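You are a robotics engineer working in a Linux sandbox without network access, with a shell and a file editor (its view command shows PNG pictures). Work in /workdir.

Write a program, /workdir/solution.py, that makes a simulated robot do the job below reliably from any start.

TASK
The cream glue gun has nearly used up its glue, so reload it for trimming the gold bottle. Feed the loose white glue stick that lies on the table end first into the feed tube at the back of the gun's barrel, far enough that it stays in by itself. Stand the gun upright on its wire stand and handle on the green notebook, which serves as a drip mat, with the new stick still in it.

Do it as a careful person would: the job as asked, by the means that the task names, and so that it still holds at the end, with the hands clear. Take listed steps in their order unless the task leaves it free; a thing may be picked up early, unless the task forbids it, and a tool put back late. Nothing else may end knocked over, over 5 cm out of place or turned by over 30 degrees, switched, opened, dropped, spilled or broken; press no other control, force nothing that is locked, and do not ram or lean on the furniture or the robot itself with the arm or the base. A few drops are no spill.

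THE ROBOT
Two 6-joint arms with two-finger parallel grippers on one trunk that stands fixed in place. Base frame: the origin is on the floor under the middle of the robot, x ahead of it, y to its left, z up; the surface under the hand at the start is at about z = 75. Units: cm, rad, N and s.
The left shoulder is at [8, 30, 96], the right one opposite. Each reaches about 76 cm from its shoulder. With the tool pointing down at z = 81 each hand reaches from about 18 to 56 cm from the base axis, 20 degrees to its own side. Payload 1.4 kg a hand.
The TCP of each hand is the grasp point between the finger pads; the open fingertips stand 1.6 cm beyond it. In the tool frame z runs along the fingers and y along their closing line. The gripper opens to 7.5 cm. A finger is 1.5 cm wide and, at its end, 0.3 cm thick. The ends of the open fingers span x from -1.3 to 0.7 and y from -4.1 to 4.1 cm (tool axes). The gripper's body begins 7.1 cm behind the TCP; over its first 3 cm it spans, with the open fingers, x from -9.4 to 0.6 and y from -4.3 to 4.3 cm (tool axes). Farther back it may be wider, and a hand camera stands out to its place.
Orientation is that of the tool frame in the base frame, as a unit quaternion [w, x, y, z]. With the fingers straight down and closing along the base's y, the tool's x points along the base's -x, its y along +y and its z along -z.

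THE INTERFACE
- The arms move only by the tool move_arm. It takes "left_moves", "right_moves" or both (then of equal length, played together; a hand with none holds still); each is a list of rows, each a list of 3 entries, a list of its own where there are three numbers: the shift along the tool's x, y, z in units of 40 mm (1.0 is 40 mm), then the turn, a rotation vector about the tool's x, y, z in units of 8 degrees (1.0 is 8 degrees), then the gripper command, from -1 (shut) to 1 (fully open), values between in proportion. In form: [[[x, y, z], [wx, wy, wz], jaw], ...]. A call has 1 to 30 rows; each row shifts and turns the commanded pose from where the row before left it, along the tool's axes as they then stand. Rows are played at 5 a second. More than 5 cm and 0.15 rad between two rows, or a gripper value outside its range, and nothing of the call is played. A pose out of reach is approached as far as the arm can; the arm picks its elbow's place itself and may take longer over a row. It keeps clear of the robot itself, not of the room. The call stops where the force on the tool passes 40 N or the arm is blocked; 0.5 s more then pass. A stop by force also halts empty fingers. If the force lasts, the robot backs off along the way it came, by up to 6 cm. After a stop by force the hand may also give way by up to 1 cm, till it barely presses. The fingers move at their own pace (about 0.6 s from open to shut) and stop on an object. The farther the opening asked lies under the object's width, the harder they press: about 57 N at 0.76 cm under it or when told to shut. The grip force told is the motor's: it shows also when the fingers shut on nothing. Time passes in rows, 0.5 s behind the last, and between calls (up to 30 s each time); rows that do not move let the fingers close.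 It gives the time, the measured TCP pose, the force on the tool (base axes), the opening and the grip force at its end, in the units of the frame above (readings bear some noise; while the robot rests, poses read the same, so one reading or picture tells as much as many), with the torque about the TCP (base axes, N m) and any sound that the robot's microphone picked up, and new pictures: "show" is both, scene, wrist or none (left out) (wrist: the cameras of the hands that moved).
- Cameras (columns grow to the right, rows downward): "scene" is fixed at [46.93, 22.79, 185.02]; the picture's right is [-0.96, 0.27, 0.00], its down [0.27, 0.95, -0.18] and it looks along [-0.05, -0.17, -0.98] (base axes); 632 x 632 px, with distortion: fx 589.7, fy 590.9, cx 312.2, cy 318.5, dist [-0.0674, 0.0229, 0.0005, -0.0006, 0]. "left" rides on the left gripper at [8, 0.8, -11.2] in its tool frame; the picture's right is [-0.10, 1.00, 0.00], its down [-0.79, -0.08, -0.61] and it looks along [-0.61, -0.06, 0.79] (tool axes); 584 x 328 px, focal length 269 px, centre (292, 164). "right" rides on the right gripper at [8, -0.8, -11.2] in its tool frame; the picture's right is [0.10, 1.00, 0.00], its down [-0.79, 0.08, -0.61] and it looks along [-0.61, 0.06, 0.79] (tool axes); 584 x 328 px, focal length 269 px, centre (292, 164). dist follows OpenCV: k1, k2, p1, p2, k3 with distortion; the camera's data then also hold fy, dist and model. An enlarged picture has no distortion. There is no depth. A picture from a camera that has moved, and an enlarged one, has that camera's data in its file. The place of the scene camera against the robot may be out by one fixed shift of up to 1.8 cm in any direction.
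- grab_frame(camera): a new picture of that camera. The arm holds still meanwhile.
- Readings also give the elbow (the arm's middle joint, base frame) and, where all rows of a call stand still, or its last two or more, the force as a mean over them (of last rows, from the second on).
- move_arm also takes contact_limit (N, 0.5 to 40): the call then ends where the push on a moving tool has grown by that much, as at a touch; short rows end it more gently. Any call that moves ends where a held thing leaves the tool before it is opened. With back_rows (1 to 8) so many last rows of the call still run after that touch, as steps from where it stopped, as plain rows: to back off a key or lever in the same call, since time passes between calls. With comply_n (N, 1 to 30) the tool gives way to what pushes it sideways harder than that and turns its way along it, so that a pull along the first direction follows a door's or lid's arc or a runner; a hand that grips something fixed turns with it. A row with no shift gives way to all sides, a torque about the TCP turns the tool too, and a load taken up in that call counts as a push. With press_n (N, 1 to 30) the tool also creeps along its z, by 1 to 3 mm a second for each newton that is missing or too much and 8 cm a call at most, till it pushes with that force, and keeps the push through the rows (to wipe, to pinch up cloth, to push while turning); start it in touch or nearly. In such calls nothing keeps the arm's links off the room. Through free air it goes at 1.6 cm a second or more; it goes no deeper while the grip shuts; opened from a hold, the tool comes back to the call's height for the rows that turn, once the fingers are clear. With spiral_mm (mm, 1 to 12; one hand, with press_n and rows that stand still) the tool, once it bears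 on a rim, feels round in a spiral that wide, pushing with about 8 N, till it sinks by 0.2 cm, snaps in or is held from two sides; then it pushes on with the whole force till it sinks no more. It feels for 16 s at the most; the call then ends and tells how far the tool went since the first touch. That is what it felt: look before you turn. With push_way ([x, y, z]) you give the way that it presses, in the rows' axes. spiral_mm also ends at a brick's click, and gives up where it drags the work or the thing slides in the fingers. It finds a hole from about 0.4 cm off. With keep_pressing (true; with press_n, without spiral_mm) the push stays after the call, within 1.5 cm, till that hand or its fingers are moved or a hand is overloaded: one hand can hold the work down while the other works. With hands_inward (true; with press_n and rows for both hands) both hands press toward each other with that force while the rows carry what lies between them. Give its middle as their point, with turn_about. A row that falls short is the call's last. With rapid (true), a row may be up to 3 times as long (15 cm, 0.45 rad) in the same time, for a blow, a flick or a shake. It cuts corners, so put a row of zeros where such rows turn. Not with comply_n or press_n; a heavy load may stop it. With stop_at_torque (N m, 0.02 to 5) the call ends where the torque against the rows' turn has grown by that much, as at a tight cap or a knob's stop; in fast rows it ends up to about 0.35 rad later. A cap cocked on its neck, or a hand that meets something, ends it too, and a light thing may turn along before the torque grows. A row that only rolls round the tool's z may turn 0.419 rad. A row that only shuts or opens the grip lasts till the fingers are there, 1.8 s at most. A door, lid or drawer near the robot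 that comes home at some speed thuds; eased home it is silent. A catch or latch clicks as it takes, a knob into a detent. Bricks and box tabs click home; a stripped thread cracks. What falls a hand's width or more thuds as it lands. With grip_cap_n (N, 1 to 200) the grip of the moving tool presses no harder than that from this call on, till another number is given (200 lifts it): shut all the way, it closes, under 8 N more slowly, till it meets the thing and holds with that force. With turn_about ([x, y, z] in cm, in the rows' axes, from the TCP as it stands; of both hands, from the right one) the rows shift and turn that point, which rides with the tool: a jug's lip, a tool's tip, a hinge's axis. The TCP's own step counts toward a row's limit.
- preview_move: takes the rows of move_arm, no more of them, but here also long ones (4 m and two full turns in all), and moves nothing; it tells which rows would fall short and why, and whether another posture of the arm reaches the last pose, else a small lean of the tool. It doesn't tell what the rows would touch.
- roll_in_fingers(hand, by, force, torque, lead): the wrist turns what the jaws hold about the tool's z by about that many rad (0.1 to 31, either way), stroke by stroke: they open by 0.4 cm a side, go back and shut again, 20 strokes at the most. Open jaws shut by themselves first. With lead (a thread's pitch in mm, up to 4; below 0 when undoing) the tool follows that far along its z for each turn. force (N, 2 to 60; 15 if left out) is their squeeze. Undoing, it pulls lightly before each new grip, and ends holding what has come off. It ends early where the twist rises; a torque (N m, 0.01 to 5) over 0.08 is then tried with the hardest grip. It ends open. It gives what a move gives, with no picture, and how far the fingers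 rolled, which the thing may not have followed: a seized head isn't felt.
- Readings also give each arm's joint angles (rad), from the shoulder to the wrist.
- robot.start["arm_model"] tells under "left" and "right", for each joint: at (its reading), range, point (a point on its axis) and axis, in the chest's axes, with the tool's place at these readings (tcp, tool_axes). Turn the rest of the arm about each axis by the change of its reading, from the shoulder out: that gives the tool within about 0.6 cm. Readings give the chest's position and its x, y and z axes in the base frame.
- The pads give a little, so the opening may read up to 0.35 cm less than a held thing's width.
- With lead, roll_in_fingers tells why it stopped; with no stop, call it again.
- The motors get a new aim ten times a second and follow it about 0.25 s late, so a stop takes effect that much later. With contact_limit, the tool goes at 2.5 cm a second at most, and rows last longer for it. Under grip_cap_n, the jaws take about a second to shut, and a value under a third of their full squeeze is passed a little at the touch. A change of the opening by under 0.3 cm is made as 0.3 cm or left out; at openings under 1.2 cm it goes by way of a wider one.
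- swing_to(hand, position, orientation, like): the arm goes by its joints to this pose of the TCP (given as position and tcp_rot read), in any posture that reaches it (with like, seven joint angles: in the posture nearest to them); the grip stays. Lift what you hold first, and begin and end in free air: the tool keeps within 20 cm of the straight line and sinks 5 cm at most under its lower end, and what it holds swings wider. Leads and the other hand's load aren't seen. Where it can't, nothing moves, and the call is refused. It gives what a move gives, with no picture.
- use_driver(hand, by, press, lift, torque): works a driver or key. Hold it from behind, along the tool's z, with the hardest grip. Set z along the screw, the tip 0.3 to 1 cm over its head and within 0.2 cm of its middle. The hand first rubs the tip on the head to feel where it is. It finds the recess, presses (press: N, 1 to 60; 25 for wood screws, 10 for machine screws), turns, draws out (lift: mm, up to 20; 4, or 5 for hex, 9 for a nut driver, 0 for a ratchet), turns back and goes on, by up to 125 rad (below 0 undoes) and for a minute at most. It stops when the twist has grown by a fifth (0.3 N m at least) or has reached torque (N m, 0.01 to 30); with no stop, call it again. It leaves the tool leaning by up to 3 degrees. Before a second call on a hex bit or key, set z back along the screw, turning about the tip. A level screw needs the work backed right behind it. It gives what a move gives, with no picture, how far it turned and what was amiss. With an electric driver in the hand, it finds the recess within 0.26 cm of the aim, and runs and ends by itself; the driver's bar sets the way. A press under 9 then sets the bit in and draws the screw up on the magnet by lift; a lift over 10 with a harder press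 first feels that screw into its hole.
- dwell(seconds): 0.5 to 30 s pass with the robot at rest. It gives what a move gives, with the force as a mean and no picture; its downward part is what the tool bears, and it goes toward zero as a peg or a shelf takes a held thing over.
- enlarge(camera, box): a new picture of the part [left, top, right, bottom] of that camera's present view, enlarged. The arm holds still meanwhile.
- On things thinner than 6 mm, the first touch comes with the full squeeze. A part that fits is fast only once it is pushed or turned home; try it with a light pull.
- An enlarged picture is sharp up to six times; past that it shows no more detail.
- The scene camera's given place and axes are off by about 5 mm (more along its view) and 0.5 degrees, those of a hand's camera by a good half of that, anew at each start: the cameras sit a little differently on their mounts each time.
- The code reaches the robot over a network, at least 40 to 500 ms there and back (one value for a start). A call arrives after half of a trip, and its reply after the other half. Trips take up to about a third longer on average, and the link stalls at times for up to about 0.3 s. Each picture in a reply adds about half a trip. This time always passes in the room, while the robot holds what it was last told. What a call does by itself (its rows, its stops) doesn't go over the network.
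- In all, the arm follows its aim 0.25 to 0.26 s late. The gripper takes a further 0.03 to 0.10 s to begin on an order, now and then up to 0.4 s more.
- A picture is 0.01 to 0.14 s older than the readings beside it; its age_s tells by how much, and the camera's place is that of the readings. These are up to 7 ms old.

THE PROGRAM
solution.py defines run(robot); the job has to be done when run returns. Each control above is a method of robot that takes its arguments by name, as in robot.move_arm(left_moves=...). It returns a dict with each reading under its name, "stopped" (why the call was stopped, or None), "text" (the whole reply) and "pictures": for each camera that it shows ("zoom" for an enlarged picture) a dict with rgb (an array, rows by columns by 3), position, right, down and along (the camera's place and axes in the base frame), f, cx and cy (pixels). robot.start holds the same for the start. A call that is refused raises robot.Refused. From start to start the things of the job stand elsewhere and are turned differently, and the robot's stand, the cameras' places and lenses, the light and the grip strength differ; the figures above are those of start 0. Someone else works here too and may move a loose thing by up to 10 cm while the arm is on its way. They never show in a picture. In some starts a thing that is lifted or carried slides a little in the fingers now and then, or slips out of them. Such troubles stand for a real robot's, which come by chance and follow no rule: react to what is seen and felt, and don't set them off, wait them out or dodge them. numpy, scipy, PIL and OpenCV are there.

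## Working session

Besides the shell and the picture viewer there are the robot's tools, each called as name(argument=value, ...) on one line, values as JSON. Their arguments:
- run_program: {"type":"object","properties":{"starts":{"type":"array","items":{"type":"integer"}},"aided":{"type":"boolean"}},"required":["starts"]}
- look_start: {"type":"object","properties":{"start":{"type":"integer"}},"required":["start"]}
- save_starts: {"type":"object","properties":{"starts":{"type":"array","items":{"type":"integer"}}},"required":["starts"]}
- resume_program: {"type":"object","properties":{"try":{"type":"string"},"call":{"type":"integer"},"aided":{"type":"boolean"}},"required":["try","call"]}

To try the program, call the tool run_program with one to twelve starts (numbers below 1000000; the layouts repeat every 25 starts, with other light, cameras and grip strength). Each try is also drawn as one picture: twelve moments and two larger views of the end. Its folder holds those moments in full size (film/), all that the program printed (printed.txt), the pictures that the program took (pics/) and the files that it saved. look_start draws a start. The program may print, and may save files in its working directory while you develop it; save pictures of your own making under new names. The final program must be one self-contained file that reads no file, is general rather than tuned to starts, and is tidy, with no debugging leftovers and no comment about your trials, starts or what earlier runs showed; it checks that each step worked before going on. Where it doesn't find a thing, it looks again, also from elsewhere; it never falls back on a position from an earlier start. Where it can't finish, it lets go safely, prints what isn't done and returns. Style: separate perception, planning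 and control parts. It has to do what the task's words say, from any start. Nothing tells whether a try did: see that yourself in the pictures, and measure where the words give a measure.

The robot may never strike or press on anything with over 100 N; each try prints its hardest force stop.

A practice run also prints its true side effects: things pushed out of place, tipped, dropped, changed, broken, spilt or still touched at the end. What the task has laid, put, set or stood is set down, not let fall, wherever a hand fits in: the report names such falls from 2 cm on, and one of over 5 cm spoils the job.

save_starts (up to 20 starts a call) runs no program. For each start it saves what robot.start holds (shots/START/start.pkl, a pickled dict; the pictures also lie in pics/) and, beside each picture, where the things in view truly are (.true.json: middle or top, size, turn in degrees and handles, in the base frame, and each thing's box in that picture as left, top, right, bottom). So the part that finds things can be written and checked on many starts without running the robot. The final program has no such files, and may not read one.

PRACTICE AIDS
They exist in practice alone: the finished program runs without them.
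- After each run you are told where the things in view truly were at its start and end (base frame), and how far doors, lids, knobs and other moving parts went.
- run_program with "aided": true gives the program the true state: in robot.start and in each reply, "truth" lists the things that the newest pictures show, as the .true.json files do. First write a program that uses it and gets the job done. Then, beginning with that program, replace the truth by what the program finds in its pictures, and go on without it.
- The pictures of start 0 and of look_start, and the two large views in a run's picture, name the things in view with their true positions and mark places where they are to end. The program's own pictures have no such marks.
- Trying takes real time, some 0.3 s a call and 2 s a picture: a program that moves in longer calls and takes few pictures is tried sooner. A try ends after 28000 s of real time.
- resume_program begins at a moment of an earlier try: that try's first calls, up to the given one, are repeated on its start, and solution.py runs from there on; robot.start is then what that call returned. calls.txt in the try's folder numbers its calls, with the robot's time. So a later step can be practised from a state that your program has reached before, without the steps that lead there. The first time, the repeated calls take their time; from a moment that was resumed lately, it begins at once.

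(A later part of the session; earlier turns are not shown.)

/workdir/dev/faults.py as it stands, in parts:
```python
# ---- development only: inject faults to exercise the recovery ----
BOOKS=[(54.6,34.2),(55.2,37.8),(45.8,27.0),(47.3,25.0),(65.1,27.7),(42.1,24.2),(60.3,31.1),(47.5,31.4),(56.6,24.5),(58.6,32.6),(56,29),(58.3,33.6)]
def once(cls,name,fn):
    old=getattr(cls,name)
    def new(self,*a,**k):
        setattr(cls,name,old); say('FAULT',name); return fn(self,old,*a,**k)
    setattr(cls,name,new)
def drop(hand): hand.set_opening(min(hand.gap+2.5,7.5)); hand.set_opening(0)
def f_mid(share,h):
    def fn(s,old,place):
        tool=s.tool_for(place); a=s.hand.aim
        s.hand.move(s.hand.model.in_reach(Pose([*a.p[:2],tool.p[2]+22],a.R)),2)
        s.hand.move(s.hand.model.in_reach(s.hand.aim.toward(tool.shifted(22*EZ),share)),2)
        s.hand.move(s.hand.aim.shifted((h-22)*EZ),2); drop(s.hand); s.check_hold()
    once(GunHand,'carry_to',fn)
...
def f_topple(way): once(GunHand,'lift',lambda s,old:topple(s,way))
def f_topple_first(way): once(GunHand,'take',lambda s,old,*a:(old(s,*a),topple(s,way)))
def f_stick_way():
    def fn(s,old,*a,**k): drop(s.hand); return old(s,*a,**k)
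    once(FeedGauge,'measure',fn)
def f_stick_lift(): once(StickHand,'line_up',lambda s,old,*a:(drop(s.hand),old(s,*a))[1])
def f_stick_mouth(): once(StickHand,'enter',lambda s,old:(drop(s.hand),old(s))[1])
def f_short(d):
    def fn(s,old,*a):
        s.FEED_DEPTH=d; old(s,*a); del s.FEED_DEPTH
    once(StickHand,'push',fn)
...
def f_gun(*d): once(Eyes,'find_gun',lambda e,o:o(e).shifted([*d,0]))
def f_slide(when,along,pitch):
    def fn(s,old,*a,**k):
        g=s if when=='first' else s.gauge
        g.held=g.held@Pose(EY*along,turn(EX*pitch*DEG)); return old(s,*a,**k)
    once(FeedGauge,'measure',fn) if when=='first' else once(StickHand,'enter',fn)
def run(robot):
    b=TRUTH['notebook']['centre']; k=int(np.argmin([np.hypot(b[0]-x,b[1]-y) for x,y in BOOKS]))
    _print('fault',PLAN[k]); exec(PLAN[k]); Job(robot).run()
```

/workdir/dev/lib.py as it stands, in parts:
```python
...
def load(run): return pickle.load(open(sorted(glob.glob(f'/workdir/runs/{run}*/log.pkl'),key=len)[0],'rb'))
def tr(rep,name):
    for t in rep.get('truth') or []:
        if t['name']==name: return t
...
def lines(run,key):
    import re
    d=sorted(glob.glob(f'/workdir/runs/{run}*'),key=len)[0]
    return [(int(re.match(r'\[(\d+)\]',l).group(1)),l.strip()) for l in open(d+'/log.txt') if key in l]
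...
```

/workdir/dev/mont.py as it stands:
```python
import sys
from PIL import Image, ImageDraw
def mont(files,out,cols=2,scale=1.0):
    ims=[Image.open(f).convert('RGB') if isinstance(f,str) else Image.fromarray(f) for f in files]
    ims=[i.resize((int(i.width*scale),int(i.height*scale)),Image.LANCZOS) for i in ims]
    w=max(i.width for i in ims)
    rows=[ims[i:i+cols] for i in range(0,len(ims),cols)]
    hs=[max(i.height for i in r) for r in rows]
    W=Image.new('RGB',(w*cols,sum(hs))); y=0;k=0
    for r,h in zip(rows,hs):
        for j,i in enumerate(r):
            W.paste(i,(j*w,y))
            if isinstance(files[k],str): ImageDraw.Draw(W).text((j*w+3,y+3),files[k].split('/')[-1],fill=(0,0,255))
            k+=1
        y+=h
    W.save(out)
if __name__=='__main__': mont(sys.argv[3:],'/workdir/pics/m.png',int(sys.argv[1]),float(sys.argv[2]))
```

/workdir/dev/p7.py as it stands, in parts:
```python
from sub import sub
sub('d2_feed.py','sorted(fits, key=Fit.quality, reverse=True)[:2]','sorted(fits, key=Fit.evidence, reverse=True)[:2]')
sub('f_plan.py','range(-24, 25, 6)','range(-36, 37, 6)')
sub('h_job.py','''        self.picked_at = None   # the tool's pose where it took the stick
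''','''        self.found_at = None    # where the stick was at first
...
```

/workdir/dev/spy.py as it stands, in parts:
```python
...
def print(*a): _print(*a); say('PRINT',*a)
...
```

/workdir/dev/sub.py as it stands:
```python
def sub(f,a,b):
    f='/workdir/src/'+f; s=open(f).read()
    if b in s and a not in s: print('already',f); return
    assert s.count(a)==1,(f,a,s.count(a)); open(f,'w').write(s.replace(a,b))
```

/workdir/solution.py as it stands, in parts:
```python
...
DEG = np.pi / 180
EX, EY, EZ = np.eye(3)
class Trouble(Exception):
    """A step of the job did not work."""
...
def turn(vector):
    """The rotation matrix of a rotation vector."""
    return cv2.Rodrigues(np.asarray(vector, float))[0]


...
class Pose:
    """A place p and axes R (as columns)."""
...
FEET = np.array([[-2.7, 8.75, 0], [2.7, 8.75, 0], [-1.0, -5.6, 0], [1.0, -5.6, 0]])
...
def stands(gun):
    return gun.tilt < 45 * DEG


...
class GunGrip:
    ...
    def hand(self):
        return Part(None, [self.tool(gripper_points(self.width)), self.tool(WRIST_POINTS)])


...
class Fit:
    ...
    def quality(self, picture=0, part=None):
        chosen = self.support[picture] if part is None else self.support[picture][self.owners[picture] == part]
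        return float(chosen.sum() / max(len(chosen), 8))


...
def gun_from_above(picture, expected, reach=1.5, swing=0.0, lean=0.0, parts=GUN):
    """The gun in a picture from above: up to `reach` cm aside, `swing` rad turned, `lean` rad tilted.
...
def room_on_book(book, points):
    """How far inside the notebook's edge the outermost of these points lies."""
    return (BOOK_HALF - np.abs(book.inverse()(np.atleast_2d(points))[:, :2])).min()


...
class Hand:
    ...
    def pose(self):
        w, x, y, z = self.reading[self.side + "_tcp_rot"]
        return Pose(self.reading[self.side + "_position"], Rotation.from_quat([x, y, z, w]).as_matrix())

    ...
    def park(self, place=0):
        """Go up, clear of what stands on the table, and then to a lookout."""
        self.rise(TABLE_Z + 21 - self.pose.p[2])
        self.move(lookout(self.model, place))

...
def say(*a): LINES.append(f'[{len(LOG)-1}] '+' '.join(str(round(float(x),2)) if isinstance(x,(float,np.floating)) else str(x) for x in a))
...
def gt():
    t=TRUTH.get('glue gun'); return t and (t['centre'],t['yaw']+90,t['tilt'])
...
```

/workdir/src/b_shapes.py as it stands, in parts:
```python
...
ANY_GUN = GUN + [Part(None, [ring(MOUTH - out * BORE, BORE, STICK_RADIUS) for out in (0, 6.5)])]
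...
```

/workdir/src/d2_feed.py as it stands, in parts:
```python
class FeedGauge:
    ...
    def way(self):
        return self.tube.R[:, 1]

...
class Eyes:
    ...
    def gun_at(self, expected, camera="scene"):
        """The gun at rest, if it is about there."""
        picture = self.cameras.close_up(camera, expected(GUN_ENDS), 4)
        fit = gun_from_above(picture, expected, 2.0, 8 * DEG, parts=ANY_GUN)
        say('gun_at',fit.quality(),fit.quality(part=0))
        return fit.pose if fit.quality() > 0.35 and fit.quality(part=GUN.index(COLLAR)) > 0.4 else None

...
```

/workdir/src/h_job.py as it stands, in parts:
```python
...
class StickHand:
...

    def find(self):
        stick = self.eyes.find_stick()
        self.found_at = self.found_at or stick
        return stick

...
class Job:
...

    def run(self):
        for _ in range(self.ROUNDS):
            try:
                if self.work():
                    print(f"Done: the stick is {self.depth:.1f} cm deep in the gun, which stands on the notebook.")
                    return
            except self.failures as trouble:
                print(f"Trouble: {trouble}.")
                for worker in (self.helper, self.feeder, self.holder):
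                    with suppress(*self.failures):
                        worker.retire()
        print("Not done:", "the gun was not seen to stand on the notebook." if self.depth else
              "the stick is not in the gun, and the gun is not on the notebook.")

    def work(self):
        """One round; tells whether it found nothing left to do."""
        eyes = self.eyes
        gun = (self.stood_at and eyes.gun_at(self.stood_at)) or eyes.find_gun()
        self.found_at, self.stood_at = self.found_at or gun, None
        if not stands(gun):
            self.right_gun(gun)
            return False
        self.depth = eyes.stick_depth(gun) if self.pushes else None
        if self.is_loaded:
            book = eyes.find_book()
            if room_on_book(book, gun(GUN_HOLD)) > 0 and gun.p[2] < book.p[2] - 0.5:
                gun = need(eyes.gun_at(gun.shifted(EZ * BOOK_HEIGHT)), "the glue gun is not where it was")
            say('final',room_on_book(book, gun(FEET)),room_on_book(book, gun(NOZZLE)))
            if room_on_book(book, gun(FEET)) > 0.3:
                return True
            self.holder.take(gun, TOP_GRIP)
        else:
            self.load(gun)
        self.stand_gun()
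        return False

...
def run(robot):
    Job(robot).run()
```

```bash
cd /workdir/dev; cat > p9.py <<'E'
from sub import sub
sub('d2_feed.py','gun_from_above(picture, expected, 2.0, 8 * DEG, parts=ANY_GUN)','gun_from_above(picture, expected, 2.0, 8 * DEG, 3.9 * DEG * stands(expected), ANY_GUN)')
sub('d2_feed.py',"say('gun_at',fit.quality(),fit.quality(part=0))","say('gun_at',fit.quality(),fit.quality(part=0),fit.pose([0,2.33,6.4]),fit.pose.yaw/DEG,fit.pose.tilt/DEG,gt())")
sub('h_job.py','''    def find(self):
        stick =''','''    def find(self):
        """Look for the lying stick, with the hand out of the way."""
        self.hand.park()
        stick =''')
sub('h_job.py','''            if room_on_book(book, gun(FEET)) > 0.3:
                return True
''','''            if room_on_book(book, gun(FEET)) > 0.3:
                if gun.R[2, 1] < -3.5 * DEG:
                    raise Trouble("the gun's wire stand has folded")
                return True
''')
E
python3 p9.py; python3 - <<'E'
s=open('/workdir/dev/faults.py').read()
s=s.replace("once(StickHand,'line_up',","once(StickHand,'_line_up',")
s=s.replace("def f_stick_mouth(): once(StickHand,'enter',lambda s,old:(drop(s.hand),old(s))[1])","def f_stick_mouth(): once(StickHand,'_line_up',lambda s,old,*a:(old(s,*a),drop(s.hand)))")
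i=s.index('def f_slide'); j=s.index('def run(')
s=s[:i]+'''def f_slide(when,along,pitch):
    def fn(s,old,*a,**k):
        if when=='first': s.held=s.held@Pose(EY*along,turn(EX*pitch*DEG)); return old(s,*a,**k)
        old(s,*a); g=s.gauge; g.held=g.held@Pose(EY*along,turn(EX*pitch*DEG))
    once(FeedGauge,'measure',fn) if when=='first' else once(StickHand,'_line_up',fn)
def f_abort(d):
    def fn(s,old,*a):
        s.FEED_DEPTH=d; old(s,*a); del s.FEED_DEPTH; raise Trouble('injected')
    once(StickHand,'push',fn)
'''+s[j:]
s=s.replace("(58.3,33.6)]","(58.3,33.6),(49,37.8)]")
open('/workdir/dev/faults.py','w').write(s)
E
cat > plan1.py <<'E'
PLAN={0:'f_topple(1)',1:'f_topple(1)',2:'f_mid(1,9)',3:'f_topple_first(-1)',4:'f_abort(1.8)',5:'f_stick_way()',6:'f_topple(1)',7:'f_stick_mouth()',8:'f_short(2.5)',9:'f_topple(-1)',10:'f_topple(-1)',11:'f_stick_lift()',12:'f_stick_way()'}
E
cd ..; dev/mk.sh dev/faults.py dev/plan1.py; python3 -m pyflakes solution.py 2>&1 | head
```

```text
python3.13: No module named pyflakes
```

run_program(starts=[50,51,52,53,54,55,56,57,58,59], aided=true)

```text
start 50: the program ran to its end; ended at 248 s after 181 calls; force stops 0; side effects: none; picture: runs/021_start50/film.png
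truly, at the start (base frame, cm): glue stick middle [50.0, -27.0, 75.5], turned 0.0 degrees; glue gun feed tube top [57.0, -6.2, 84.9], turned 0.0 degrees; glue gun middle [57.0, -7.3, 81.4], turned -90.0 degrees; notebook middle [54.6, 34.2, 75.6], turned 164.0 degrees; glue gun trigger middle [57.0, -8.4, 79.4], slid to -0.0 (shut 0.0, open 1.4); wooden gift tag middle [64.5, -39.0, 75.1], turned -78.0 degrees; red satin ribbon middle [70.0, -26.6, 75.2], its own corners [[58.4, -25.2, 75.0], [58.7, -28.9, 75.0], [81.4, -27.5, 75.7], [81.4, -24.2, 75.1]], 100% lying open; gold rhinestone strip middle [71.4, -20.9, 75.1], its own corners [[60.1, -21.8, 75.1], [60.3, -23.2, 75.1], [82.9, -20.7, 75.1], [82.7, -19.2, 75.1]], 100% lying open; box lid middle [67.5, -51.0, 80.2], turned -84.0 degrees; wire stand middle [57.0, -0.8, 76.0], turned to -0.0 degrees (shut 0.0, open 62.0); gift box middle [67.5, -51.0, 77.6], turned -84.0 degrees; silver rhinestone strip middle [70.2, 8.0, 75.1], its own corners [[59.6, 11.7, 75.1], [59.2, 10.2, 75.1], [81.1, 5.1, 75.1], [81.5, 6.6, 75.1]], 100% lying open; gold rosette middle [77.5, -31.0, 75.4], turned -80.0 degrees; silver rosette middle [80.0, -35.5, 75.4], turned -60.0 degrees; glue stick cup middle [66.5, -63.5, 78.0], turned -90.0 degrees
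truly, at the end (base frame, cm): glue stick middle [57.4, 36.9, 88.6], turned -149.0 degrees; glue gun feed tube top [54.5, 33.9, 86.2], turned 137.0 degrees; glue gun middle [55.2, 34.6, 82.7], turned 47.0 degrees; notebook middle [54.6, 34.2, 75.6], turned 164.0 degrees; heat switch middle [58.0, 35.1, 83.3], slid to 0.0 (shut 0.0, open 0.6); glue gun trigger middle [56.0, 35.5, 80.7], slid to -0.0 (shut 0.0, open 1.4); wire stand middle [50.8, 29.9, 77.3], turned to -0.0 degrees (shut 0.0, open 62.0); box lid middle [67.5, -51.0, 80.2], turned -84.0 degrees; wooden gift tag middle [64.5, -39.0, 75.1], turned -78.0 degrees
truly, parts that move: glue gun trigger slides from 0 (shut) to 14 (open) mm: -0 at the start, -0 to -0 on the way, -0 at the end; wire stand turns from 0 (shut) to 62 (open) degrees: -0 at the start, -0 to 0.4 on the way, -0 at the end; heat switch slides from 0 (shut) to 6 (open) mm: 0 at the start, 0 to 0 on the way, 0 at the end; dial turns from 0 (shut) to 355 (open) degrees: 0 at the start, 0 to 0 on the way, 0 at the end
fault f_topple(1)
Trouble: the glue gun has slipped out of the fingers.
Done: the stick is 4.1 cm deep in the gun, which stands on the notebook.

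start 51: the program ran to its end; ended at 709 s after 1027 calls; force stops 0; side effects: none; picture: runs/021_start51/film.png
truly, at the start (base frame, cm): glue stick middle [45.0, -27.0, 75.5], turned 0.0 degrees; glue gun feed tube top [52.0, -6.2, 84.9], turned 0.0 degrees; glue gun middle [52.0, -7.3, 81.4], turned -90.0 degrees; notebook middle [55.2, 37.8, 75.6], turned -155.0 degrees; heat switch middle [50.3, -9.5, 82.0], slid to 0.0 (shut 0.0, open 0.6); wooden gift tag middle [59.5, -39.0, 75.1], turned -78.0 degrees; glue gun trigger middle [52.0, -8.4, 79.4], slid to -0.0 (shut 0.0, open 1.4); red satin ribbon middle [65.0, -26.6, 75.2], its own corners [[53.4, -25.2, 75.0], [53.7, -28.9, 75.0], [76.4, -27.5, 75.7], [76.4, -24.2, 75.1]], 100% lying open; gold rhinestone strip middle [66.4, -20.9, 75.1], its own corners [[55.1, -21.8, 75.1], [55.3, -23.2, 75.1], [77.9, -20.7, 75.1], [77.7, -19.2, 75.1]], 100% lying open; box lid middle [62.5, -51.0, 80.2], turned -84.0 degrees; gift box middle [62.5, -51.0, 77.6], turned -84.0 degrees; wire stand middle [52.0, -0.8, 76.0], turned to -0.0 degrees (shut 0.0, open 62.0); gold rosette middle [72.5, -31.0, 75.4], turned -80.0 degrees; silver rhinestone strip middle [65.2, 8.0, 75.1], its own corners [[54.6, 11.7, 75.1], [54.2, 10.2, 75.1], [76.1, 5.1, 75.1], [76.5, 6.6, 75.1]], 100% lying open; silver rosette middle [75.0, -35.5, 75.4], turned -60.0 degrees; paint dish middle [72.0, 52.0, 76.7], turned -90.0 degrees
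truly, at the end (base frame, cm): glue stick middle [50.2, -13.0, 75.6], turned -7.0 degrees; glue gun feed tube top [51.9, -6.2, 84.9], turned 0.0 degrees; glue gun middle [51.9, -7.3, 81.4], turned -90.0 degrees; notebook middle [55.2, 37.8, 75.6], turned -155.0 degrees; box lid middle [62.5, -51.0, 80.2], turned -84.0 degrees; wooden gift tag middle [59.5, -39.0, 75.1], turned -78.0 degrees; gift box middle [62.5, -51.0, 77.6], turned -84.0 degrees
truly, parts that move: heat switch slides from 0 (shut) to 6 (open) mm: 0 at the start, 0 to 0 on the way, 0 at the end; glue gun trigger slides from 0 (shut) to 14 (open) mm: -0 at the start, -0 to -0 on the way, -0 at the end; wire stand turns from 0 (shut) to 62 (open) degrees: -0 at the start, -0 to 0.5 on the way, 0.2 at the end; red socket switch turns from -11 (shut) to 11 (open) degrees: 11 at the start, 11 to 11 on the way, 11 at the end
fault f_topple(1)
Trouble: the glue stick is not in the fingers.
Trouble: the glue stick is nowhere to be seen.
Trouble: the glue stick is nowhere to be seen.
Trouble: the glue stick is nowhere to be seen.
Trouble: the glue stick is nowhere to be seen.
Trouble: the glue stick is nowhere to be seen.
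Trouble: the glue stick is nowhere to be seen.
Trouble: the glue stick is nowhere to be seen.
Trouble: the glue stick is nowhere to be seen.
Trouble: the glue stick is nowhere to be seen.
Trouble: the glue stick is nowhere to be seen.
Trouble: the glue stick is nowhere to be seen.
Trouble: the glue stick is nowhere to be seen.
Trouble: the glue stick is nowhere to be seen.
Trouble: the glue stick is nowhere to be seen.
Trouble: the glue stick is nowhere to be seen.
Not done: the stick is not in the gun, and the gun is not on the notebook.

start 52: the program ran to its end; ended at 976 s after 575 calls; force stops 0; side effects: glue gun was dropped, not set down; glue gun was let fall 6 cm into its place; picture: runs/021_start52/film.png
truly, at the start (base frame, cm): glue stick middle [45.0, -27.0, 75.5], turned 0.0 degrees; glue gun feed tube top [52.0, -6.2, 84.9], turned 0.0 degrees; glue gun middle [52.0, -7.3, 81.4], turned -90.0 degrees; notebook middle [45.8, 27.0, 75.6], turned 114.0 degrees; heat switch middle [50.3, -9.5, 82.0], slid to 0.0 (shut 0.0, open 0.6); wooden gift tag middle [59.5, -39.0, 75.1], turned -78.0 degrees; glue gun trigger middle [52.0, -8.4, 79.4], slid to -0.0 (shut 0.0, open 1.4); red satin ribbon middle [65.0, -26.6, 75.2], its own corners [[53.4, -25.2, 75.0], [53.7, -28.9, 75.0], [76.4, -27.5, 75.7], [76.4, -24.2, 75.1]], 100% lying open; gold rhinestone strip middle [66.4, -20.9, 75.1], its own corners [[55.1, -21.8, 75.1], [55.3, -23.2, 75.1], [77.9, -20.7, 75.1], [77.7, -19.2, 75.1]], 100% lying open; box lid middle [62.5, -51.0, 80.2], turned -84.0 degrees; gift box middle [62.5, -51.0, 77.6], turned -84.0 degrees; wire stand middle [52.0, -0.8, 76.0], turned to -0.0 degrees (shut 0.0, open 62.0); gold rosette middle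 [72.5, -31.0, 75.4], turned -80.0 degrees; silver rhinestone strip middle [65.2, 8.0, 75.1], its own corners [[54.6, 11.7, 75.1], [54.2, 10.2, 75.1], [76.1, 5.1, 75.1], [76.5, 6.6, 75.1]], 100% lying open; paint dish middle [72.0, 52.0, 76.7], turned -90.0 degrees; glue stick cup middle [61.5, -63.5, 78.0], turned -90.0 degrees
truly, at the end (base frame, cm): glue stick middle [43.0, 23.9, 88.7], turned 107.0 degrees; glue gun feed tube top [39.4, 26.4, 86.2], turned 57.0 degrees; glue gun middle [40.3, 25.8, 82.7], turned -33.0 degrees; notebook middle [45.8, 27.0, 75.6], turned 114.0 degrees; wire stand middle [34.9, 29.3, 77.3], turned to 0.0 degrees (shut 0.0, open 62.0); heat switch middle [41.3, 23.2, 83.3], slid to 0.0 (shut 0.0, open 0.6); glue gun trigger middle [41.3, 25.2, 80.7], slid to -0.0 (shut 0.0, open 1.4); box lid middle [62.5, -51.0, 80.2], turned -84.0 degrees; wooden gift tag middle [59.5, -39.0, 75.1], turned -78.0 degrees; gift box middle [62.5, -51.0, 77.6], turned -84.0 degrees; glue stick cup middle [61.5, -63.5, 78.0], turned -90.0 degrees
truly, parts that move: heat switch slides from 0 (shut) to 6 (open) mm: 0 at the start, 0 to 0 on the way, 0 at the end; glue gun trigger slides from 0 (shut) to 14 (open) mm: -0 at the start, -0 to -0 on the way, -0 at the end; wire stand turns from 0 (shut) to 62 (open) degrees: -0 at the start, -0 to 1.2 on the way, 0 at the end
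fault f_mid(1,9)
Trouble: the glue gun has slipped out of the fingers.
Trouble: the fingers did not shut squarely on the gun.
Trouble: the fingers did not shut squarely on the gun.
Trouble: the fingers did not shut squarely on the gun.
Trouble: the fingers did not shut squarely on the gun.
Trouble: the fingers did not shut squarely on the gun.
Trouble: the fingers did not shut squarely on the gun.
Trouble: the fingers did not shut squarely on the gun.
Trouble: the fingers did not shut squarely on the gun.
Trouble: the fingers did not shut squarely on the gun.
Trouble: the fingers did not shut squarely on the gun.
Trouble: the fingers did not shut squarely on the gun.
Trouble: the fingers did not shut squarely on the gun.
Trouble: the fingers did not shut squarely on the gun.
Trouble: the fingers did not shut squarely on the gun.
Trouble: the fingers did not shut squarely on the gun.
Not done: the gun was not seen to stand on the notebook.

start 53: the program ran to its end; ended at 420 s after 258 calls; force stops 0; side effects: none; picture: runs/021_start53/film.png
truly, at the start (base frame, cm): glue stick middle [45.0, -27.0, 75.5], turned 0.0 degrees; glue gun feed tube top [52.0, -6.2, 84.9], turned 0.0 degrees; glue gun middle [52.0, -7.3, 81.4], turned -90.0 degrees; notebook middle [47.3, 25.0, 75.6], turned -122.0 degrees; heat switch middle [50.3, -9.5, 82.0], slid to 0.0 (shut 0.0, open 0.6); wooden gift tag middle [59.5, -39.0, 75.1], turned -78.0 degrees; glue gun trigger middle [52.0, -8.4, 79.4], slid to -0.0 (shut 0.0, open 1.4); red satin ribbon middle [65.0, -26.6, 75.2], its own corners [[53.4, -25.2, 75.0], [53.7, -28.9, 75.0], [76.4, -27.5, 75.7], [76.4, -24.2, 75.1]], 100% lying open; gold rhinestone strip middle [66.4, -20.9, 75.1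], its own corners [[55.1, -21.8, 75.1], [55.3, -23.2, 75.1], [77.9, -20.7, 75.1], [77.7, -19.2, 75.1]], 100% lying open; box lid middle [62.5, -51.0, 80.2], turned -84.0 degrees; gift box middle [62.5, -51.0, 77.6], turned -84.0 degrees; wire stand middle [52.0, -0.8, 76.0], turned to -0.0 degrees (shut 0.0, open 62.0); gold rosette middle [72.5, -31.0, 75.4], turned -80.0 degrees; silver rhinestone strip middle [65.2, 8.0, 75.1], its own corners [[54.6, 11.7, 75.1], [54.2, 10.2, 75.1], [76.1, 5.1, 75.1], [76.5, 6.6, 75.1]], 100% lying open; silver rosette middle [75.0, -35.5, 75.4], turned -60.0 degrees; glue stick cup middle [61.5, -63.5, 78.0], turned -90.0 degrees
truly, at the end (base frame, cm): glue stick middle [49.3, 20.9, 88.7], turned 91.0 degrees; glue gun feed tube top [47.0, 24.6, 86.2], turned 30.0 degrees; glue gun middle [47.5, 23.6, 82.7], turned -60.0 degrees; notebook middle [47.3, 25.0, 75.6], turned -122.0 degrees; wire stand middle [44.3, 29.2, 77.3], turned to -0.0 degrees (shut 0.0, open 62.0); heat switch middle [47.2, 20.9, 83.3], slid to 0.0 (shut 0.0, open 0.6); glue gun trigger middle [48.1, 22.6, 80.7], slid to -0.0 (shut 0.0, open 1.4); box lid middle [62.5, -51.0, 80.2], turned -84.0 degrees; wooden gift tag middle [59.5, -39.0, 75.1], turned -78.0 degrees; gift box middle [62.5, -51.0, 77.6], turned -84.0 degrees; glue stick cup middle [61.5, -63.5, 78.0], turned -90.0 degrees
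truly, parts that move: heat switch slides from 0 (shut) to 6 (open) mm: 0 at the start, 0 to 0 on the way, 0 at the end; glue gun trigger slides from 0 (shut) to 14 (open) mm: -0 at the start, -0 to -0 on the way, -0 at the end; wire stand turns from 0 (shut) to 62 (open) degrees: -0 at the start, -0 to 0.8 on the way, -0 at the end; red socket switch turns from -11 (shut) to 11 (open) degrees: 11 at the start, 11 to 11 on the way, 11 at the end
fault f_topple_first(-1)
Trouble: the glue gun has slipped out of the fingers.
Trouble: the glue gun has slipped out of the fingers.
Trouble: the glue gun has slipped out of the fingers.
Done: the stick is 3.9 cm deep in the gun, which stands on the notebook.

start 54: the program ran to its end; ended at 197 s after 166 calls; force stops 0; side effects: none; picture: runs/021_start54/film.png
truly, at the start (base frame, cm): glue stick middle [55.0, -27.0, 75.5], turned 0.0 degrees; glue gun feed tube top [62.0, -6.2, 84.9], turned 0.0 degrees; glue gun middle [62.0, -7.3, 81.4], turned -90.0 degrees; notebook middle [65.1, 27.7, 75.6], turned -46.0 degrees; heat switch middle [60.3, -9.5, 82.0], slid to 0.0 (shut 0.0, open 0.6); glue gun trigger middle [62.0, -8.4, 79.4], slid to -0.0 (shut 0.0, open 1.4); wooden gift tag middle [69.5, -39.0, 75.1], turned -78.0 degrees; red satin ribbon middle [75.0, -26.6, 75.2], its own corners [[63.4, -25.2, 75.0], [63.7, -28.9, 75.0], [86.4, -27.5, 75.7], [86.4, -24.2, 75.1]], 100% lying open; wire stand middle [62.0, -0.8, 76.0], turned to -0.0 degrees (shut 0.0, open 62.0); box lid middle [72.5, -51.0, 80.2], turned -84.0 degrees; gold rhinestone strip middle [76.4, -20.9, 75.1], its own corners [[65.1, -21.8, 75.1], [65.3, -23.2, 75.1], [87.9, -20.7, 75.1], [87.7, -19.2, 75.1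]], 100% lying open; gift box middle [72.5, -51.0, 77.6], turned -84.0 degrees; silver rhinestone strip middle [75.2, 8.0, 75.1], its own corners [[64.6, 11.7, 75.1], [64.2, 10.2, 75.1], [86.1, 5.1, 75.1], [86.5, 6.6, 75.1]], 100% lying open; gold rosette middle [82.5, -31.0, 75.4], turned -80.0 degrees
truly, at the end (base frame, cm): glue stick middle [69.9, 28.3, 88.8], turned 140.0 degrees; glue gun feed tube top [65.6, 27.1, 86.2], turned 106.0 degrees; glue gun middle [66.6, 27.4, 82.7], turned 16.0 degrees; notebook middle [65.1, 27.7, 75.6], turned -46.0 degrees; wire stand middle [60.4, 25.6, 77.3], turned to -0.0 degrees (shut 0.0, open 62.0)
truly, parts that move: heat switch slides from 0 (shut) to 6 (open) mm: 0 at the start, 0 to 0 on the way, 0 at the end; glue gun trigger slides from 0 (shut) to 14 (open) mm: -0 at the start, -0 to -0 on the way, -0 at the end; wire stand turns from 0 (shut) to 62 (open) degrees: -0 at the start, -0 to 0.5 on the way, -0 at the end; dial turns from 0 (shut) to 355 (open) degrees: 0 at the start, 0 to 0 on the way, 0 at the end
fault f_abort(1.8)
Trouble: injected.
Done: the stick is 3.7 cm deep in the gun, which stands on the notebook.

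start 55: the program ran to its end; ended at 834 s after 969 calls; force stops 0; side effects: stick on the floor; stick was dropped, not set down; picture: runs/021_start55/film.png
truly, at the start (base frame, cm): glue stick middle [45.0, -27.0, 75.5], turned 0.0 degrees; glue gun feed tube top [52.0, -6.2, 84.9], turned 0.0 degrees; glue gun middle [52.0, -7.3, 81.4], turned -90.0 degrees; notebook middle [42.1, 24.2, 75.6], turned 100.0 degrees; heat switch middle [50.3, -9.5, 82.0], slid to 0.0 (shut 0.0, open 0.6); wooden gift tag middle [59.5, -39.0, 75.1], turned -78.0 degrees; glue gun trigger middle [52.0, -8.4, 79.4], slid to -0.0 (shut 0.0, open 1.4); red satin ribbon middle [65.0, -26.6, 75.2], its own corners [[53.4, -25.2, 75.0], [53.7, -28.9, 75.0], [76.4, -27.5, 75.7], [76.4, -24.2, 75.1]], 100% lying open; gold rhinestone strip middle [66.4, -20.9, 75.1], its own corners [[55.1, -21.8, 75.1], [55.3, -23.2, 75.1], [77.9, -20.7, 75.1], [77.7, -19.2, 75.1]], 100% lying open; box lid middle [62.5, -51.0, 80.2], turned -84.0 degrees; gift box middle [62.5, -51.0, 77.6], turned -84.0 degrees; wire stand middle [52.0, -0.8, 76.0], turned to -0.0 degrees (shut 0.0, open 62.0); gold rosette middle [72.5, -31.0, 75.4], turned -80.0 degrees; silver rhinestone strip middle [65.2, 8.0, 75.1], its own corners [[54.6, 11.7, 75.1], [54.2, 10.2, 75.1], [76.1, 5.1, 75.1], [76.5, 6.6, 75.1]], 100% lying open; silver rosette middle [75.0, -35.5, 75.4], turned -60.0 degrees; paint dish middle [72.0, 52.0, 76.7], turned -90.0 degrees
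truly, at the end (base frame, cm): glue gun feed tube top [52.0, -6.3, 84.9], turned -1.0 degrees; glue gun middle [51.9, -7.4, 81.4], turned -91.0 degrees; notebook middle [42.1, 24.2, 75.6], turned 100.0 degrees; box lid middle [62.5, -51.0, 80.2], turned -84.0 degrees; wooden gift tag middle [59.5, -39.0, 75.1], turned -78.0 degrees; gift box middle [62.5, -51.0, 77.6], turned -84.0 degrees
truly, parts that move: heat switch slides from 0 (shut) to 6 (open) mm: 0 at the start, 0 to 0 on the way, 0 at the end; glue gun trigger slides from 0 (shut) to 14 (open) mm: -0 at the start, -0 to -0 on the way, -0 at the end; wire stand turns from 0 (shut) to 62 (open) degrees: -0 at the start, -0 to 0.4 on the way, 0.4 at the end
fault f_stick_way()
Trouble: the glue stick is not in the fingers.
Trouble: the glue stick is nowhere to be seen.
Trouble: the glue stick is nowhere to be seen.
Trouble: the glue stick is nowhere to be seen.
Trouble: the glue stick is nowhere to be seen.
Trouble: the glue stick is nowhere to be seen.
Trouble: the glue stick is nowhere to be seen.
Trouble: the glue stick is nowhere to be seen.
Trouble: the glue stick is nowhere to be seen.
Trouble: the glue stick is nowhere to be seen.
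Trouble: the glue stick is nowhere to be seen.
Trouble: the glue stick is nowhere to be seen.
Trouble: the glue stick is nowhere to be seen.
Trouble: the glue stick is nowhere to be seen.
Trouble: the glue stick is nowhere to be seen.
Trouble: the glue stick is nowhere to be seen.
Not done: the stick is not in the gun, and the gun is not on the notebook.

start 56: the program ran to its end; ended at 175 s after 161 calls; force stops 0; side effects: none; picture: runs/021_start56/film.png
truly, at the start (base frame, cm): glue stick middle [55.0, -27.0, 75.5], turned 0.0 degrees; glue gun feed tube top [62.0, -6.2, 84.9], turned 0.0 degrees; glue gun middle [62.0, -7.3, 81.4], turned -90.0 degrees; notebook middle [60.3, 31.1, 75.6], turned 91.0 degrees; glue gun trigger middle [62.0, -8.4, 79.4], slid to -0.0 (shut 0.0, open 1.4); wooden gift tag middle [69.5, -39.0, 75.1], turned -78.0 degrees; red satin ribbon middle [75.0, -26.6, 75.2], its own corners [[63.4, -25.2, 75.0], [63.7, -28.9, 75.0], [86.4, -27.5, 75.7], [86.4, -24.2, 75.1]], 100% lying open; wire stand middle [62.0, -0.8, 76.0], turned to -0.0 degrees (shut 0.0, open 62.0); box lid middle [72.5, -51.0, 80.2], turned -84.0 degrees; gold rhinestone strip middle [76.4, -20.9, 75.1], its own corners [[65.1, -21.8, 75.1], [65.3, -23.2, 75.1], [87.9, -20.7, 75.1], [87.7, -19.2, 75.1]], 100% lying open; gift box middle [72.5, -51.0, 77.6], turned -84.0 degrees; silver rhinestone strip middle [75.2, 8.0, 75.1], its own corners [[64.6, 11.7, 75.1], [64.2, 10.2, 75.1], [86.1, 5.1, 75.1], [86.5, 6.6, 75.1]], 100% lying open; gold rosette middle [82.5, -31.0, 75.4], turned -80.0 degrees
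truly, at the end (base frame, cm): glue stick middle [64.1, 29.5, 88.7], turned -19.0 degrees; glue gun feed tube top [60.3, 31.4, 86.2], turned 63.0 degrees; glue gun middle [61.2, 30.9, 82.7], turned -27.0 degrees; notebook middle [60.3, 31.1, 75.6], turned 91.0 degrees; wire stand middle [55.5, 33.8, 77.3], turned to -0.0 degrees (shut 0.0, open 62.0); heat switch middle [62.5, 28.5, 83.3], slid to 0.0 (shut 0.0, open 0.6); glue gun trigger middle [62.3, 30.4, 80.7], slid to -0.0 (shut 0.0, open 1.4)
truly, parts that move: glue gun trigger slides from 0 (shut) to 14 (open) mm: -0 at the start, -0 to -0 on the way, -0 at the end; wire stand turns from 0 (shut) to 62 (open) degrees: -0 at the start, -0 to 0.1 on the way, -0 at the end; heat switch slides from 0 (shut) to 6 (open) mm: 0 at the start, 0 to 0 on the way, 0 at the end; dial turns from 0 (shut) to 355 (open) degrees: 0 at the start, 0 to 0 on the way, 0 at the end
fault f_topple(1)
Trouble: the glue gun has slipped out of the fingers.
Done: the stick is 3.9 cm deep in the gun, which stands on the notebook.

start 57: the program ran to its end; ended at 229 s after 186 calls; force stops 0; side effects: none; picture: runs/021_start57/film.png
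truly, at the start (base frame, cm): glue stick middle [50.0, -27.0, 75.5], turned 0.0 degrees; glue gun feed tube top [57.0, -6.2, 84.9], turned 0.0 degrees; glue gun middle [57.0, -7.3, 81.4], turned -90.0 degrees; notebook middle [47.5, 31.4, 75.6], turned -48.0 degrees; glue gun trigger middle [57.0, -8.4, 79.4], slid to -0.0 (shut 0.0, open 1.4); wooden gift tag middle [64.5, -39.0, 75.1], turned -78.0 degrees; red satin ribbon middle [70.0, -26.6, 75.2], its own corners [[58.4, -25.2, 75.0], [58.7, -28.9, 75.0], [81.4, -27.5, 75.7], [81.4, -24.2, 75.1]], 100% lying open; gold rhinestone strip middle [71.4, -20.9, 75.1], its own corners [[60.1, -21.8, 75.1], [60.3, -23.2, 75.1], [82.9, -20.7, 75.1], [82.7, -19.2, 75.1]], 100% lying open; box lid middle [67.5, -51.0, 80.2], turned -84.0 degrees; wire stand middle [57.0, -0.8, 76.0], turned to -0.0 degrees (shut 0.0, open 62.0); gift box middle [67.5, -51.0, 77.6], turned -84.0 degrees; silver rhinestone strip middle [70.2, 8.0, 75.1], its own corners [[59.6, 11.7, 75.1], [59.2, 10.2, 75.1], [81.1, 5.1, 75.1], [81.5, 6.6, 75.1]], 100% lying open; gold rosette middle [77.5, -31.0, 75.4], turned -80.0 degrees; silver rosette middle [80.0, -35.5, 75.4], turned -60.0 degrees; glue stick cup middle [66.5, -63.5, 78.0], turned -90.0 degrees
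truly, at the end (base frame, cm): glue stick middle [52.1, 32.5, 88.8], turned -68.0 degrees; glue gun feed tube top [47.8, 31.4, 86.2], turned 104.0 degrees; glue gun middle [48.8, 31.6, 82.7], turned 14.0 degrees; notebook middle [47.5, 31.4, 75.6], turned -48.0 degrees; heat switch middle [51.4, 30.5, 83.3], slid to 0.0 (shut 0.0, open 0.6); glue gun trigger middle [50.0, 31.9, 80.7], slid to -0.0 (shut 0.0, open 1.4); wire stand middle [42.6, 30.1, 77.3], turned to -0.0 degrees (shut 0.0, open 62.0); box lid middle [67.5, -51.0, 80.2], turned -84.0 degrees; wooden gift tag middle [64.5, -39.0, 75.1], turned -78.0 degrees
truly, parts that move: glue gun trigger slides from 0 (shut) to 14 (open) mm: -0 at the start, -0 to -0 on the way, -0 at the end; wire stand turns from 0 (shut) to 62 (open) degrees: -0 at the start, -0 to 0.5 on the way, -0 at the end; heat switch slides from 0 (shut) to 6 (open) mm: 0 at the start, 0 to 0 on the way, 0 at the end
fault f_stick_mouth()
Trouble: the glue stick is not in the fingers.
Done: the stick is 3.5 cm deep in the gun, which stands on the notebook.

start 58: the program ran to its end; ended at 274 s after 215 calls; force stops 0; side effects: none; picture: runs/021_start58/film.png
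truly, at the start (base frame, cm): glue stick middle [50.0, -27.0, 75.5], turned 0.0 degrees; glue gun feed tube top [57.0, -6.2, 84.9], turned 0.0 degrees; glue gun middle [57.0, -7.3, 81.4], turned -90.0 degrees; notebook middle [56.6, 24.5, 75.6], turned -7.0 degrees; glue gun trigger middle [57.0, -8.4, 79.4], slid to -0.0 (shut 0.0, open 1.4); wooden gift tag middle [64.5, -39.0, 75.1], turned -78.0 degrees; red satin ribbon middle [70.0, -26.6, 75.2], its own corners [[58.4, -25.2, 75.0], [58.7, -28.9, 75.0], [81.4, -27.5, 75.7], [81.4, -24.2, 75.1]], 100% lying open; gold rhinestone strip middle [71.4, -20.9, 75.1], its own corners [[60.1, -21.8, 75.1], [60.3, -23.2, 75.1], [82.9, -20.7, 75.1], [82.7, -19.2, 75.1]], 100% lying open; box lid middle [67.5, -51.0, 80.2], turned -84.0 degrees; wire stand middle [57.0, -0.8, 76.0], turned to -0.0 degrees (shut 0.0, open 62.0); gift box middle [67.5, -51.0, 77.6], turned -84.0 degrees; silver rhinestone strip middle [70.2, 8.0, 75.1], its own corners [[59.6, 11.7, 75.1], [59.2, 10.2, 75.1], [81.1, 5.1, 75.1], [81.5, 6.6, 75.1]], 100% lying open; gold rosette middle [77.5, -31.0, 75.4], turned -80.0 degrees; silver rosette middle [80.0, -35.5, 75.4], turned -60.0 degrees; glue stick cup middle [66.5, -63.5, 78.0], turned -90.0 degrees
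truly, at the end (base frame, cm): glue stick middle [59.0, 19.9, 89.3], turned -161.0 degrees; glue gun feed tube top [56.8, 24.7, 86.2], turned 25.0 degrees; glue gun middle [57.3, 23.8, 82.7], turned -65.0 degrees; notebook middle [56.6, 24.5, 75.6], turned -7.0 degrees; wire stand middle [54.5, 29.6, 77.3], turned to -0.0 degrees (shut 0.0, open 62.0); heat switch middle [56.7, 21.0, 83.3], slid to -0.0 (shut 0.0, open 0.6); glue gun trigger middle [57.8, 22.7, 80.7], slid to -0.0 (shut 0.0, open 1.4); box lid middle [67.5, -51.0, 80.2], turned -84.0 degrees; wooden gift tag middle [64.5, -39.0, 75.1], turned -78.0 degrees
truly, parts that move: glue gun trigger slides from 0 (shut) to 14 (open) mm: -0 at the start, -0 to -0 on the way, -0 at the end; wire stand turns from 0 (shut) to 62 (open) degrees: -0 at the start, -0 to 0.5 on the way, -0 at the end; heat switch slides from 0 (shut) to 6 (open) mm: 0 at the start, 0 to 0 on the way, -0 at the end; dial turns from 0 (shut) to 355 (open) degrees: 0 at the start, 0 to 0 on the way, 0 at the end
fault f_short(2.5)
Done: the stick is 2.8 cm deep in the gun, which stands on the notebook.

start 59: the program ran to its end; ended at 156 s after 142 calls; force stops 0; side effects: none; picture: runs/021_start59/film.png
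truly, at the start (base frame, cm): glue stick middle [55.0, -27.0, 75.5], turned 0.0 degrees; glue gun feed tube top [62.0, -6.2, 84.9], turned 0.0 degrees; glue gun middle [62.0, -7.3, 81.4], turned -90.0 degrees; notebook middle [58.6, 32.6, 75.6], turned -39.0 degrees; glue gun trigger middle [62.0, -8.4, 79.4], slid to -0.0 (shut 0.0, open 1.4); wooden gift tag middle [69.5, -39.0, 75.1], turned -78.0 degrees; red satin ribbon middle [75.0, -26.6, 75.2], its own corners [[63.4, -25.2, 75.0], [63.7, -28.9, 75.0], [86.4, -27.5, 75.7], [86.4, -24.2, 75.1]], 100% lying open; wire stand middle [62.0, -0.8, 76.0], turned to -0.0 degrees (shut 0.0, open 62.0); box lid middle [72.5, -51.0, 80.2], turned -84.0 degrees; gold rhinestone strip middle [76.4, -20.9, 75.1], its own corners [[65.1, -21.8, 75.1], [65.3, -23.2, 75.1], [87.9, -20.7, 75.1], [87.7, -19.2, 75.1]], 100% lying open; gift box middle [72.5, -51.0, 77.6], turned -84.0 degrees; silver rhinestone strip middle [75.2, 8.0, 75.1], its own corners [[64.6, 11.7, 75.1], [64.2, 10.2, 75.1], [86.1, 5.1, 75.1], [86.5, 6.6, 75.1]], 100% lying open
truly, at the end (base frame, cm): glue stick middle [62.9, 34.2, 88.8], turned -104.0 degrees; glue gun feed tube top [58.6, 32.4, 86.2], turned 113.0 degrees; glue gun middle [59.6, 32.9, 82.7], turned 23.0 degrees; notebook middle [58.6, 32.6, 75.6], turned -40.0 degrees; wire stand middle [53.7, 30.3, 77.3], turned to -0.0 degrees (shut 0.0, open 62.0); glue gun trigger middle [60.7, 33.3, 80.7], slid to -0.0 (shut 0.0, open 1.4); heat switch middle [62.3, 32.2, 83.3], slid to 0.0 (shut 0.0, open 0.6)
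truly, parts that move: glue gun trigger slides from 0 (shut) to 14 (open) mm: -0 at the start, -0 to -0 on the way, -0 at the end; wire stand turns from 0 (shut) to 62 (open) degrees: -0 at the start, -0 to 0.4 on the way, -0 at the end; heat switch slides from 0 (shut) to 6 (open) mm: 0 at the start, 0 to 0 on the way, 0 at the end; dial turns from 0 (shut) to 355 (open) degrees: 0 at the start, 0 to 0 on the way, 0 at the end
fault f_topple(-1)
Trouble: the glue gun has slipped out of the fingers.
Done: the stick is 3.8 cm deep in the gun, which stands on the notebook.
```

```bash
cd /workdir/dev; cut -c1-170 ../runs/021_start51/log.txt | sed -n 8,62p; cat > t1.py <<'E'
from lib import *
L=load('021_start51'); k=lines('021_start51','Trouble')[0][0]
for i in range(k-14,k+3):
    n,r=L[i]
    s=tr(r,'glue stick'); g=tr(r,'glue gun')
    if 'right_position' in r: print(i,n,round(r['time_s'],1),np.array(r['right_position']),r['right_finger_gap'],r['right_grip_force'],np.array(r['right_wrist_force']),s and (s['centre'],s['yaw'],s['tilt']))
print([ (i,L[i][0]) for i in range(k-14,k+75) if L[i][1].get('pictures') and ('grab' in L[i][0] or i<k+2)])
E
python3 t1.py
```

```text
[22] held_gun 0.68 [50.79 -7.16 81.39] -0.47 0.59 [-0.46  0.37] ([52.0, -7.3, 81.4], 0.0, 0) ev 30.23
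[25] stick_at scene 0.98 [ 43.51 -26.81  75.55] -0.72
[25] rod 0.6 1.0 [0. 0.] [0. 0.]
[29] stick_at right 0.24 [ 41.3  -29.66  75.47] -2.22
[29] pick failed 2.96
[34] stick_at scene 0.98 [ 48.46 -23.86  75.55] -1.03
[34] rod 0.57 1.0 [0. 0.] [0. 0.]
[38] stick_at right 0.98 [ 50.11 -24.51  75.06] -3.39
[38] rod 0.64 1.0 [0. 0.] [0. 0.]
[42] stick_at right 0.99 [ 50.15 -24.6   75.04] -3.7
[42] rod 0.77 1.0 [0. 0.] [0. 0.]
[45] stick_at right 0.99 [ 50.18 -24.42  74.91] -3.46
[45] rod 0.61 1.0 [0. 0.] [0. 0.]
[45] down -0.07 0.04 0.6
[50] STOPPED stopped in row 2 (right hand): the held thing left the tool; the commanded pose is now the measured one
[50] TEXT heard: thud
[50] PRINT Trouble: the glue stick is not in the fingers.
[62] gun_at 0.73 0.88 [50.75 -7.11 81.39] -0.56 0.46 ([51.9, -7.3, 81.4], 0.0, 0)
[65] stick_at scene 0.36 [57.98 34.73 75.55] 114.49
[66] stick_at scene 0.3 [ 79.61 -18.5   75.55] 76.38
[67] stick_at scene 0.37 [ 48.19 -12.74  75.55] 0.91
[68] stick_at scene 0.73 [ 60.51 -46.34  75.55] 95.5
[68] rod 1.2 0.94 [0. 0.] [1. 0.]
[72] stick_at scene 0.36 [57.98 34.73 75.55] 114.49
[73] stick_at scene 0.3 [ 79.61 -18.5   75.55] 76.34
[74] stick_at scene 0.37 [ 48.19 -12.74  75.55] 0.9
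[75] stick_at scene 0.73 [ 60.5  -46.34  75.55] 95.49
[75] rod 1.17 0.94 [0. 0.] [1. 0.]
[79] stick_at scene 0.36 [57.98 34.73 75.55] 114.46
[80] stick_at scene 0.3 [ 79.61 -18.5   75.55] 76.48
[81] stick_at scene 0.39 [ 48.36 -12.74  75.55] -0.26
[82] stick_at scene 0.73 [ 60.51 -46.34  75.55] 95.48
[82] rod 1.29 0.94 [0. 0.] [1. 0.]
[85] stick_at left 0.31 [ 71.17 -26.36  75.7 ] 20.13
[86] stick_at left 0.42 [68.05 35.33 75.57] 23.78
[87] stick_at left 0.36 [ 72.75 -33.05  75.41] 40.61
[88] stick_at left 0.48 [87.66 31.47 75.52] 63.08
[91] stick_at left 0.14 [ 67.87 -21.21  75.42] 177.16
[92] stick_at left 0.21 [ 73.35 -17.32  75.44] 58.09
[93] stick_at left 0.17 [80.31 34.72 75.95] 61.11
[94] stick_at left 0.03 [ 68.13 -12.9   75.56] 0.45
[97] stick_at left 0.08 [ 72.52 -14.79  75.6 ] 36.86
[98] stick_at left 0.05 [71.36 -9.1  76.19] 4.16
[99] stick_at left 0.29 [83.58 29.71 75.13] 175.78
[100] stick_at left 0.08 [77.28 34.44 75.8 ] 168.07
[104] stick_at right 0.45 [61.22  0.67 75.44] 150.36
[105] stick_at right 0.22 [ 68.52 -50.92  75.71] 3.68
[106] stick_at right 0.39 [72.18 20.4  75.82] 151.13
[107] stick_at right 0.23 [ 70.09 -47.01  75.38] 72.82
[110] stick_at right 0.14 [67.41 11.27 75.48] -1.74
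[111] stick_at right 0.39 [68.61 18.28 75.99] 149.94
[112] stick_at right 0.2 [ 76.1  -14.32  75.38] 56.01
[113] stick_at right 0.4 [ 87.54 -18.71  75.51] 80.45
[116] stick_at right 0.62 [ 75.17 -50.81  75.61] 3.53
[116] rod 1.05 0.65 [0. 0.] [0.62 0.  ]
36 move_arm: 43.2 [ 48.78 -24.73  82.06] 2.96 0.2 [1.2 0.  1. ] ([49.9, -24.0, 75.6], 180.0, 90)
37 move_arm: 44.0 [ 48.32 -24.38  81.29] 2.96 0.2 [-2.9 -0.8  1.9] ([49.9, -24.0, 75.6], 180.0, 90)
39 move_arm: 45.5 [ 50.   -25.03  78.86] 2.96 0.0 [-7.6  1.9  2.3] ([49.9, -24.0, 75.6], 180.0, 90)
40 move_arm: 46.3 [ 50.37 -25.05  78.62] 2.96 0.0 [ 3.8 -1.2  0.6] ([49.9, -24.0, 75.6], 180.0, 90)
41 move_arm: 47.1 [ 50.01 -25.03  78.53] 2.96 0.0 [-3.2  1.5  1.5] ([49.9, -24.0, 75.6], 180.0, 90)
43 move_arm: 48.5 [ 50.08 -25.05  77.59] 2.96 0.0 [ 0.2 -0.6  1.3] ([49.9, -24.0, 75.6], 180.0, 90)
44 move_arm: 49.9 [ 50.08 -24.89  76.47] 2.94 0.0 [-4.9  0.8  5.8] ([49.9, -24.0, 75.6], 180.0, 90)
46 move_arm: 51.6 [ 50.27 -24.94  76.46] 1.01 56.1 [-0.2  0.3  5.4] ([50.2, -24.0, 75.6], 179.0, 90)
47 move_arm: 52.7 [ 49.66 -25.01  79.26] 0.99 56.3 [ 4.1 -0.8 -3.2] ([49.6, -24.1, 78.2], 179.0, 89)
48 move_arm: 54.4 [ 49.63 -25.02  91.02] 0.99 56.3 [-0.3 -0.2 -2.8] ([49.6, -24.1, 89.8], 179.0, 89)
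49 move_arm: 57.3 [ 42.95 -14.94  94.38] 0.99 56.7 [ 6.6  0.4 -0.8] ([44.0, -15.1, 92.2], -171.0, 55)
50 move_arm: 58.8 [ 45.6  -14.73  92.59] 0.0 43.0 [0.  0.4 0.3] ([50.2, -13.0, 75.6], -7.0, 90)
51 move_arm: 60.4 [ 45.52 -19.05  94.37] 0.0 43.3 [-1.6  1.1 -3.5] ([50.2, -13.0, 75.6], -7.0, 90)
52 move_arm: 61.9 [ 45.51 -19.1   94.4 ] 3.0 0.0 [ 0.5  1.2 -1.6] ([50.2, -13.0, 75.6], -7.0, 90)
[(38, 'enlarge:right'), (42, 'enlarge:right'), (45, 'enlarge:right'), (61, 'grab_frame:scene'), (64, 'grab_frame:scene'), (71, 'grab_frame:scene'), (78, 'grab_frame:scene'), (84, 'grab_frame:left'), (90, 'grab_frame:left'), (96, 'grab_frame:left'), (103, 'grab_frame:right'), (109, 'grab_frame:right'), (115, 'grab_frame:right')]
```

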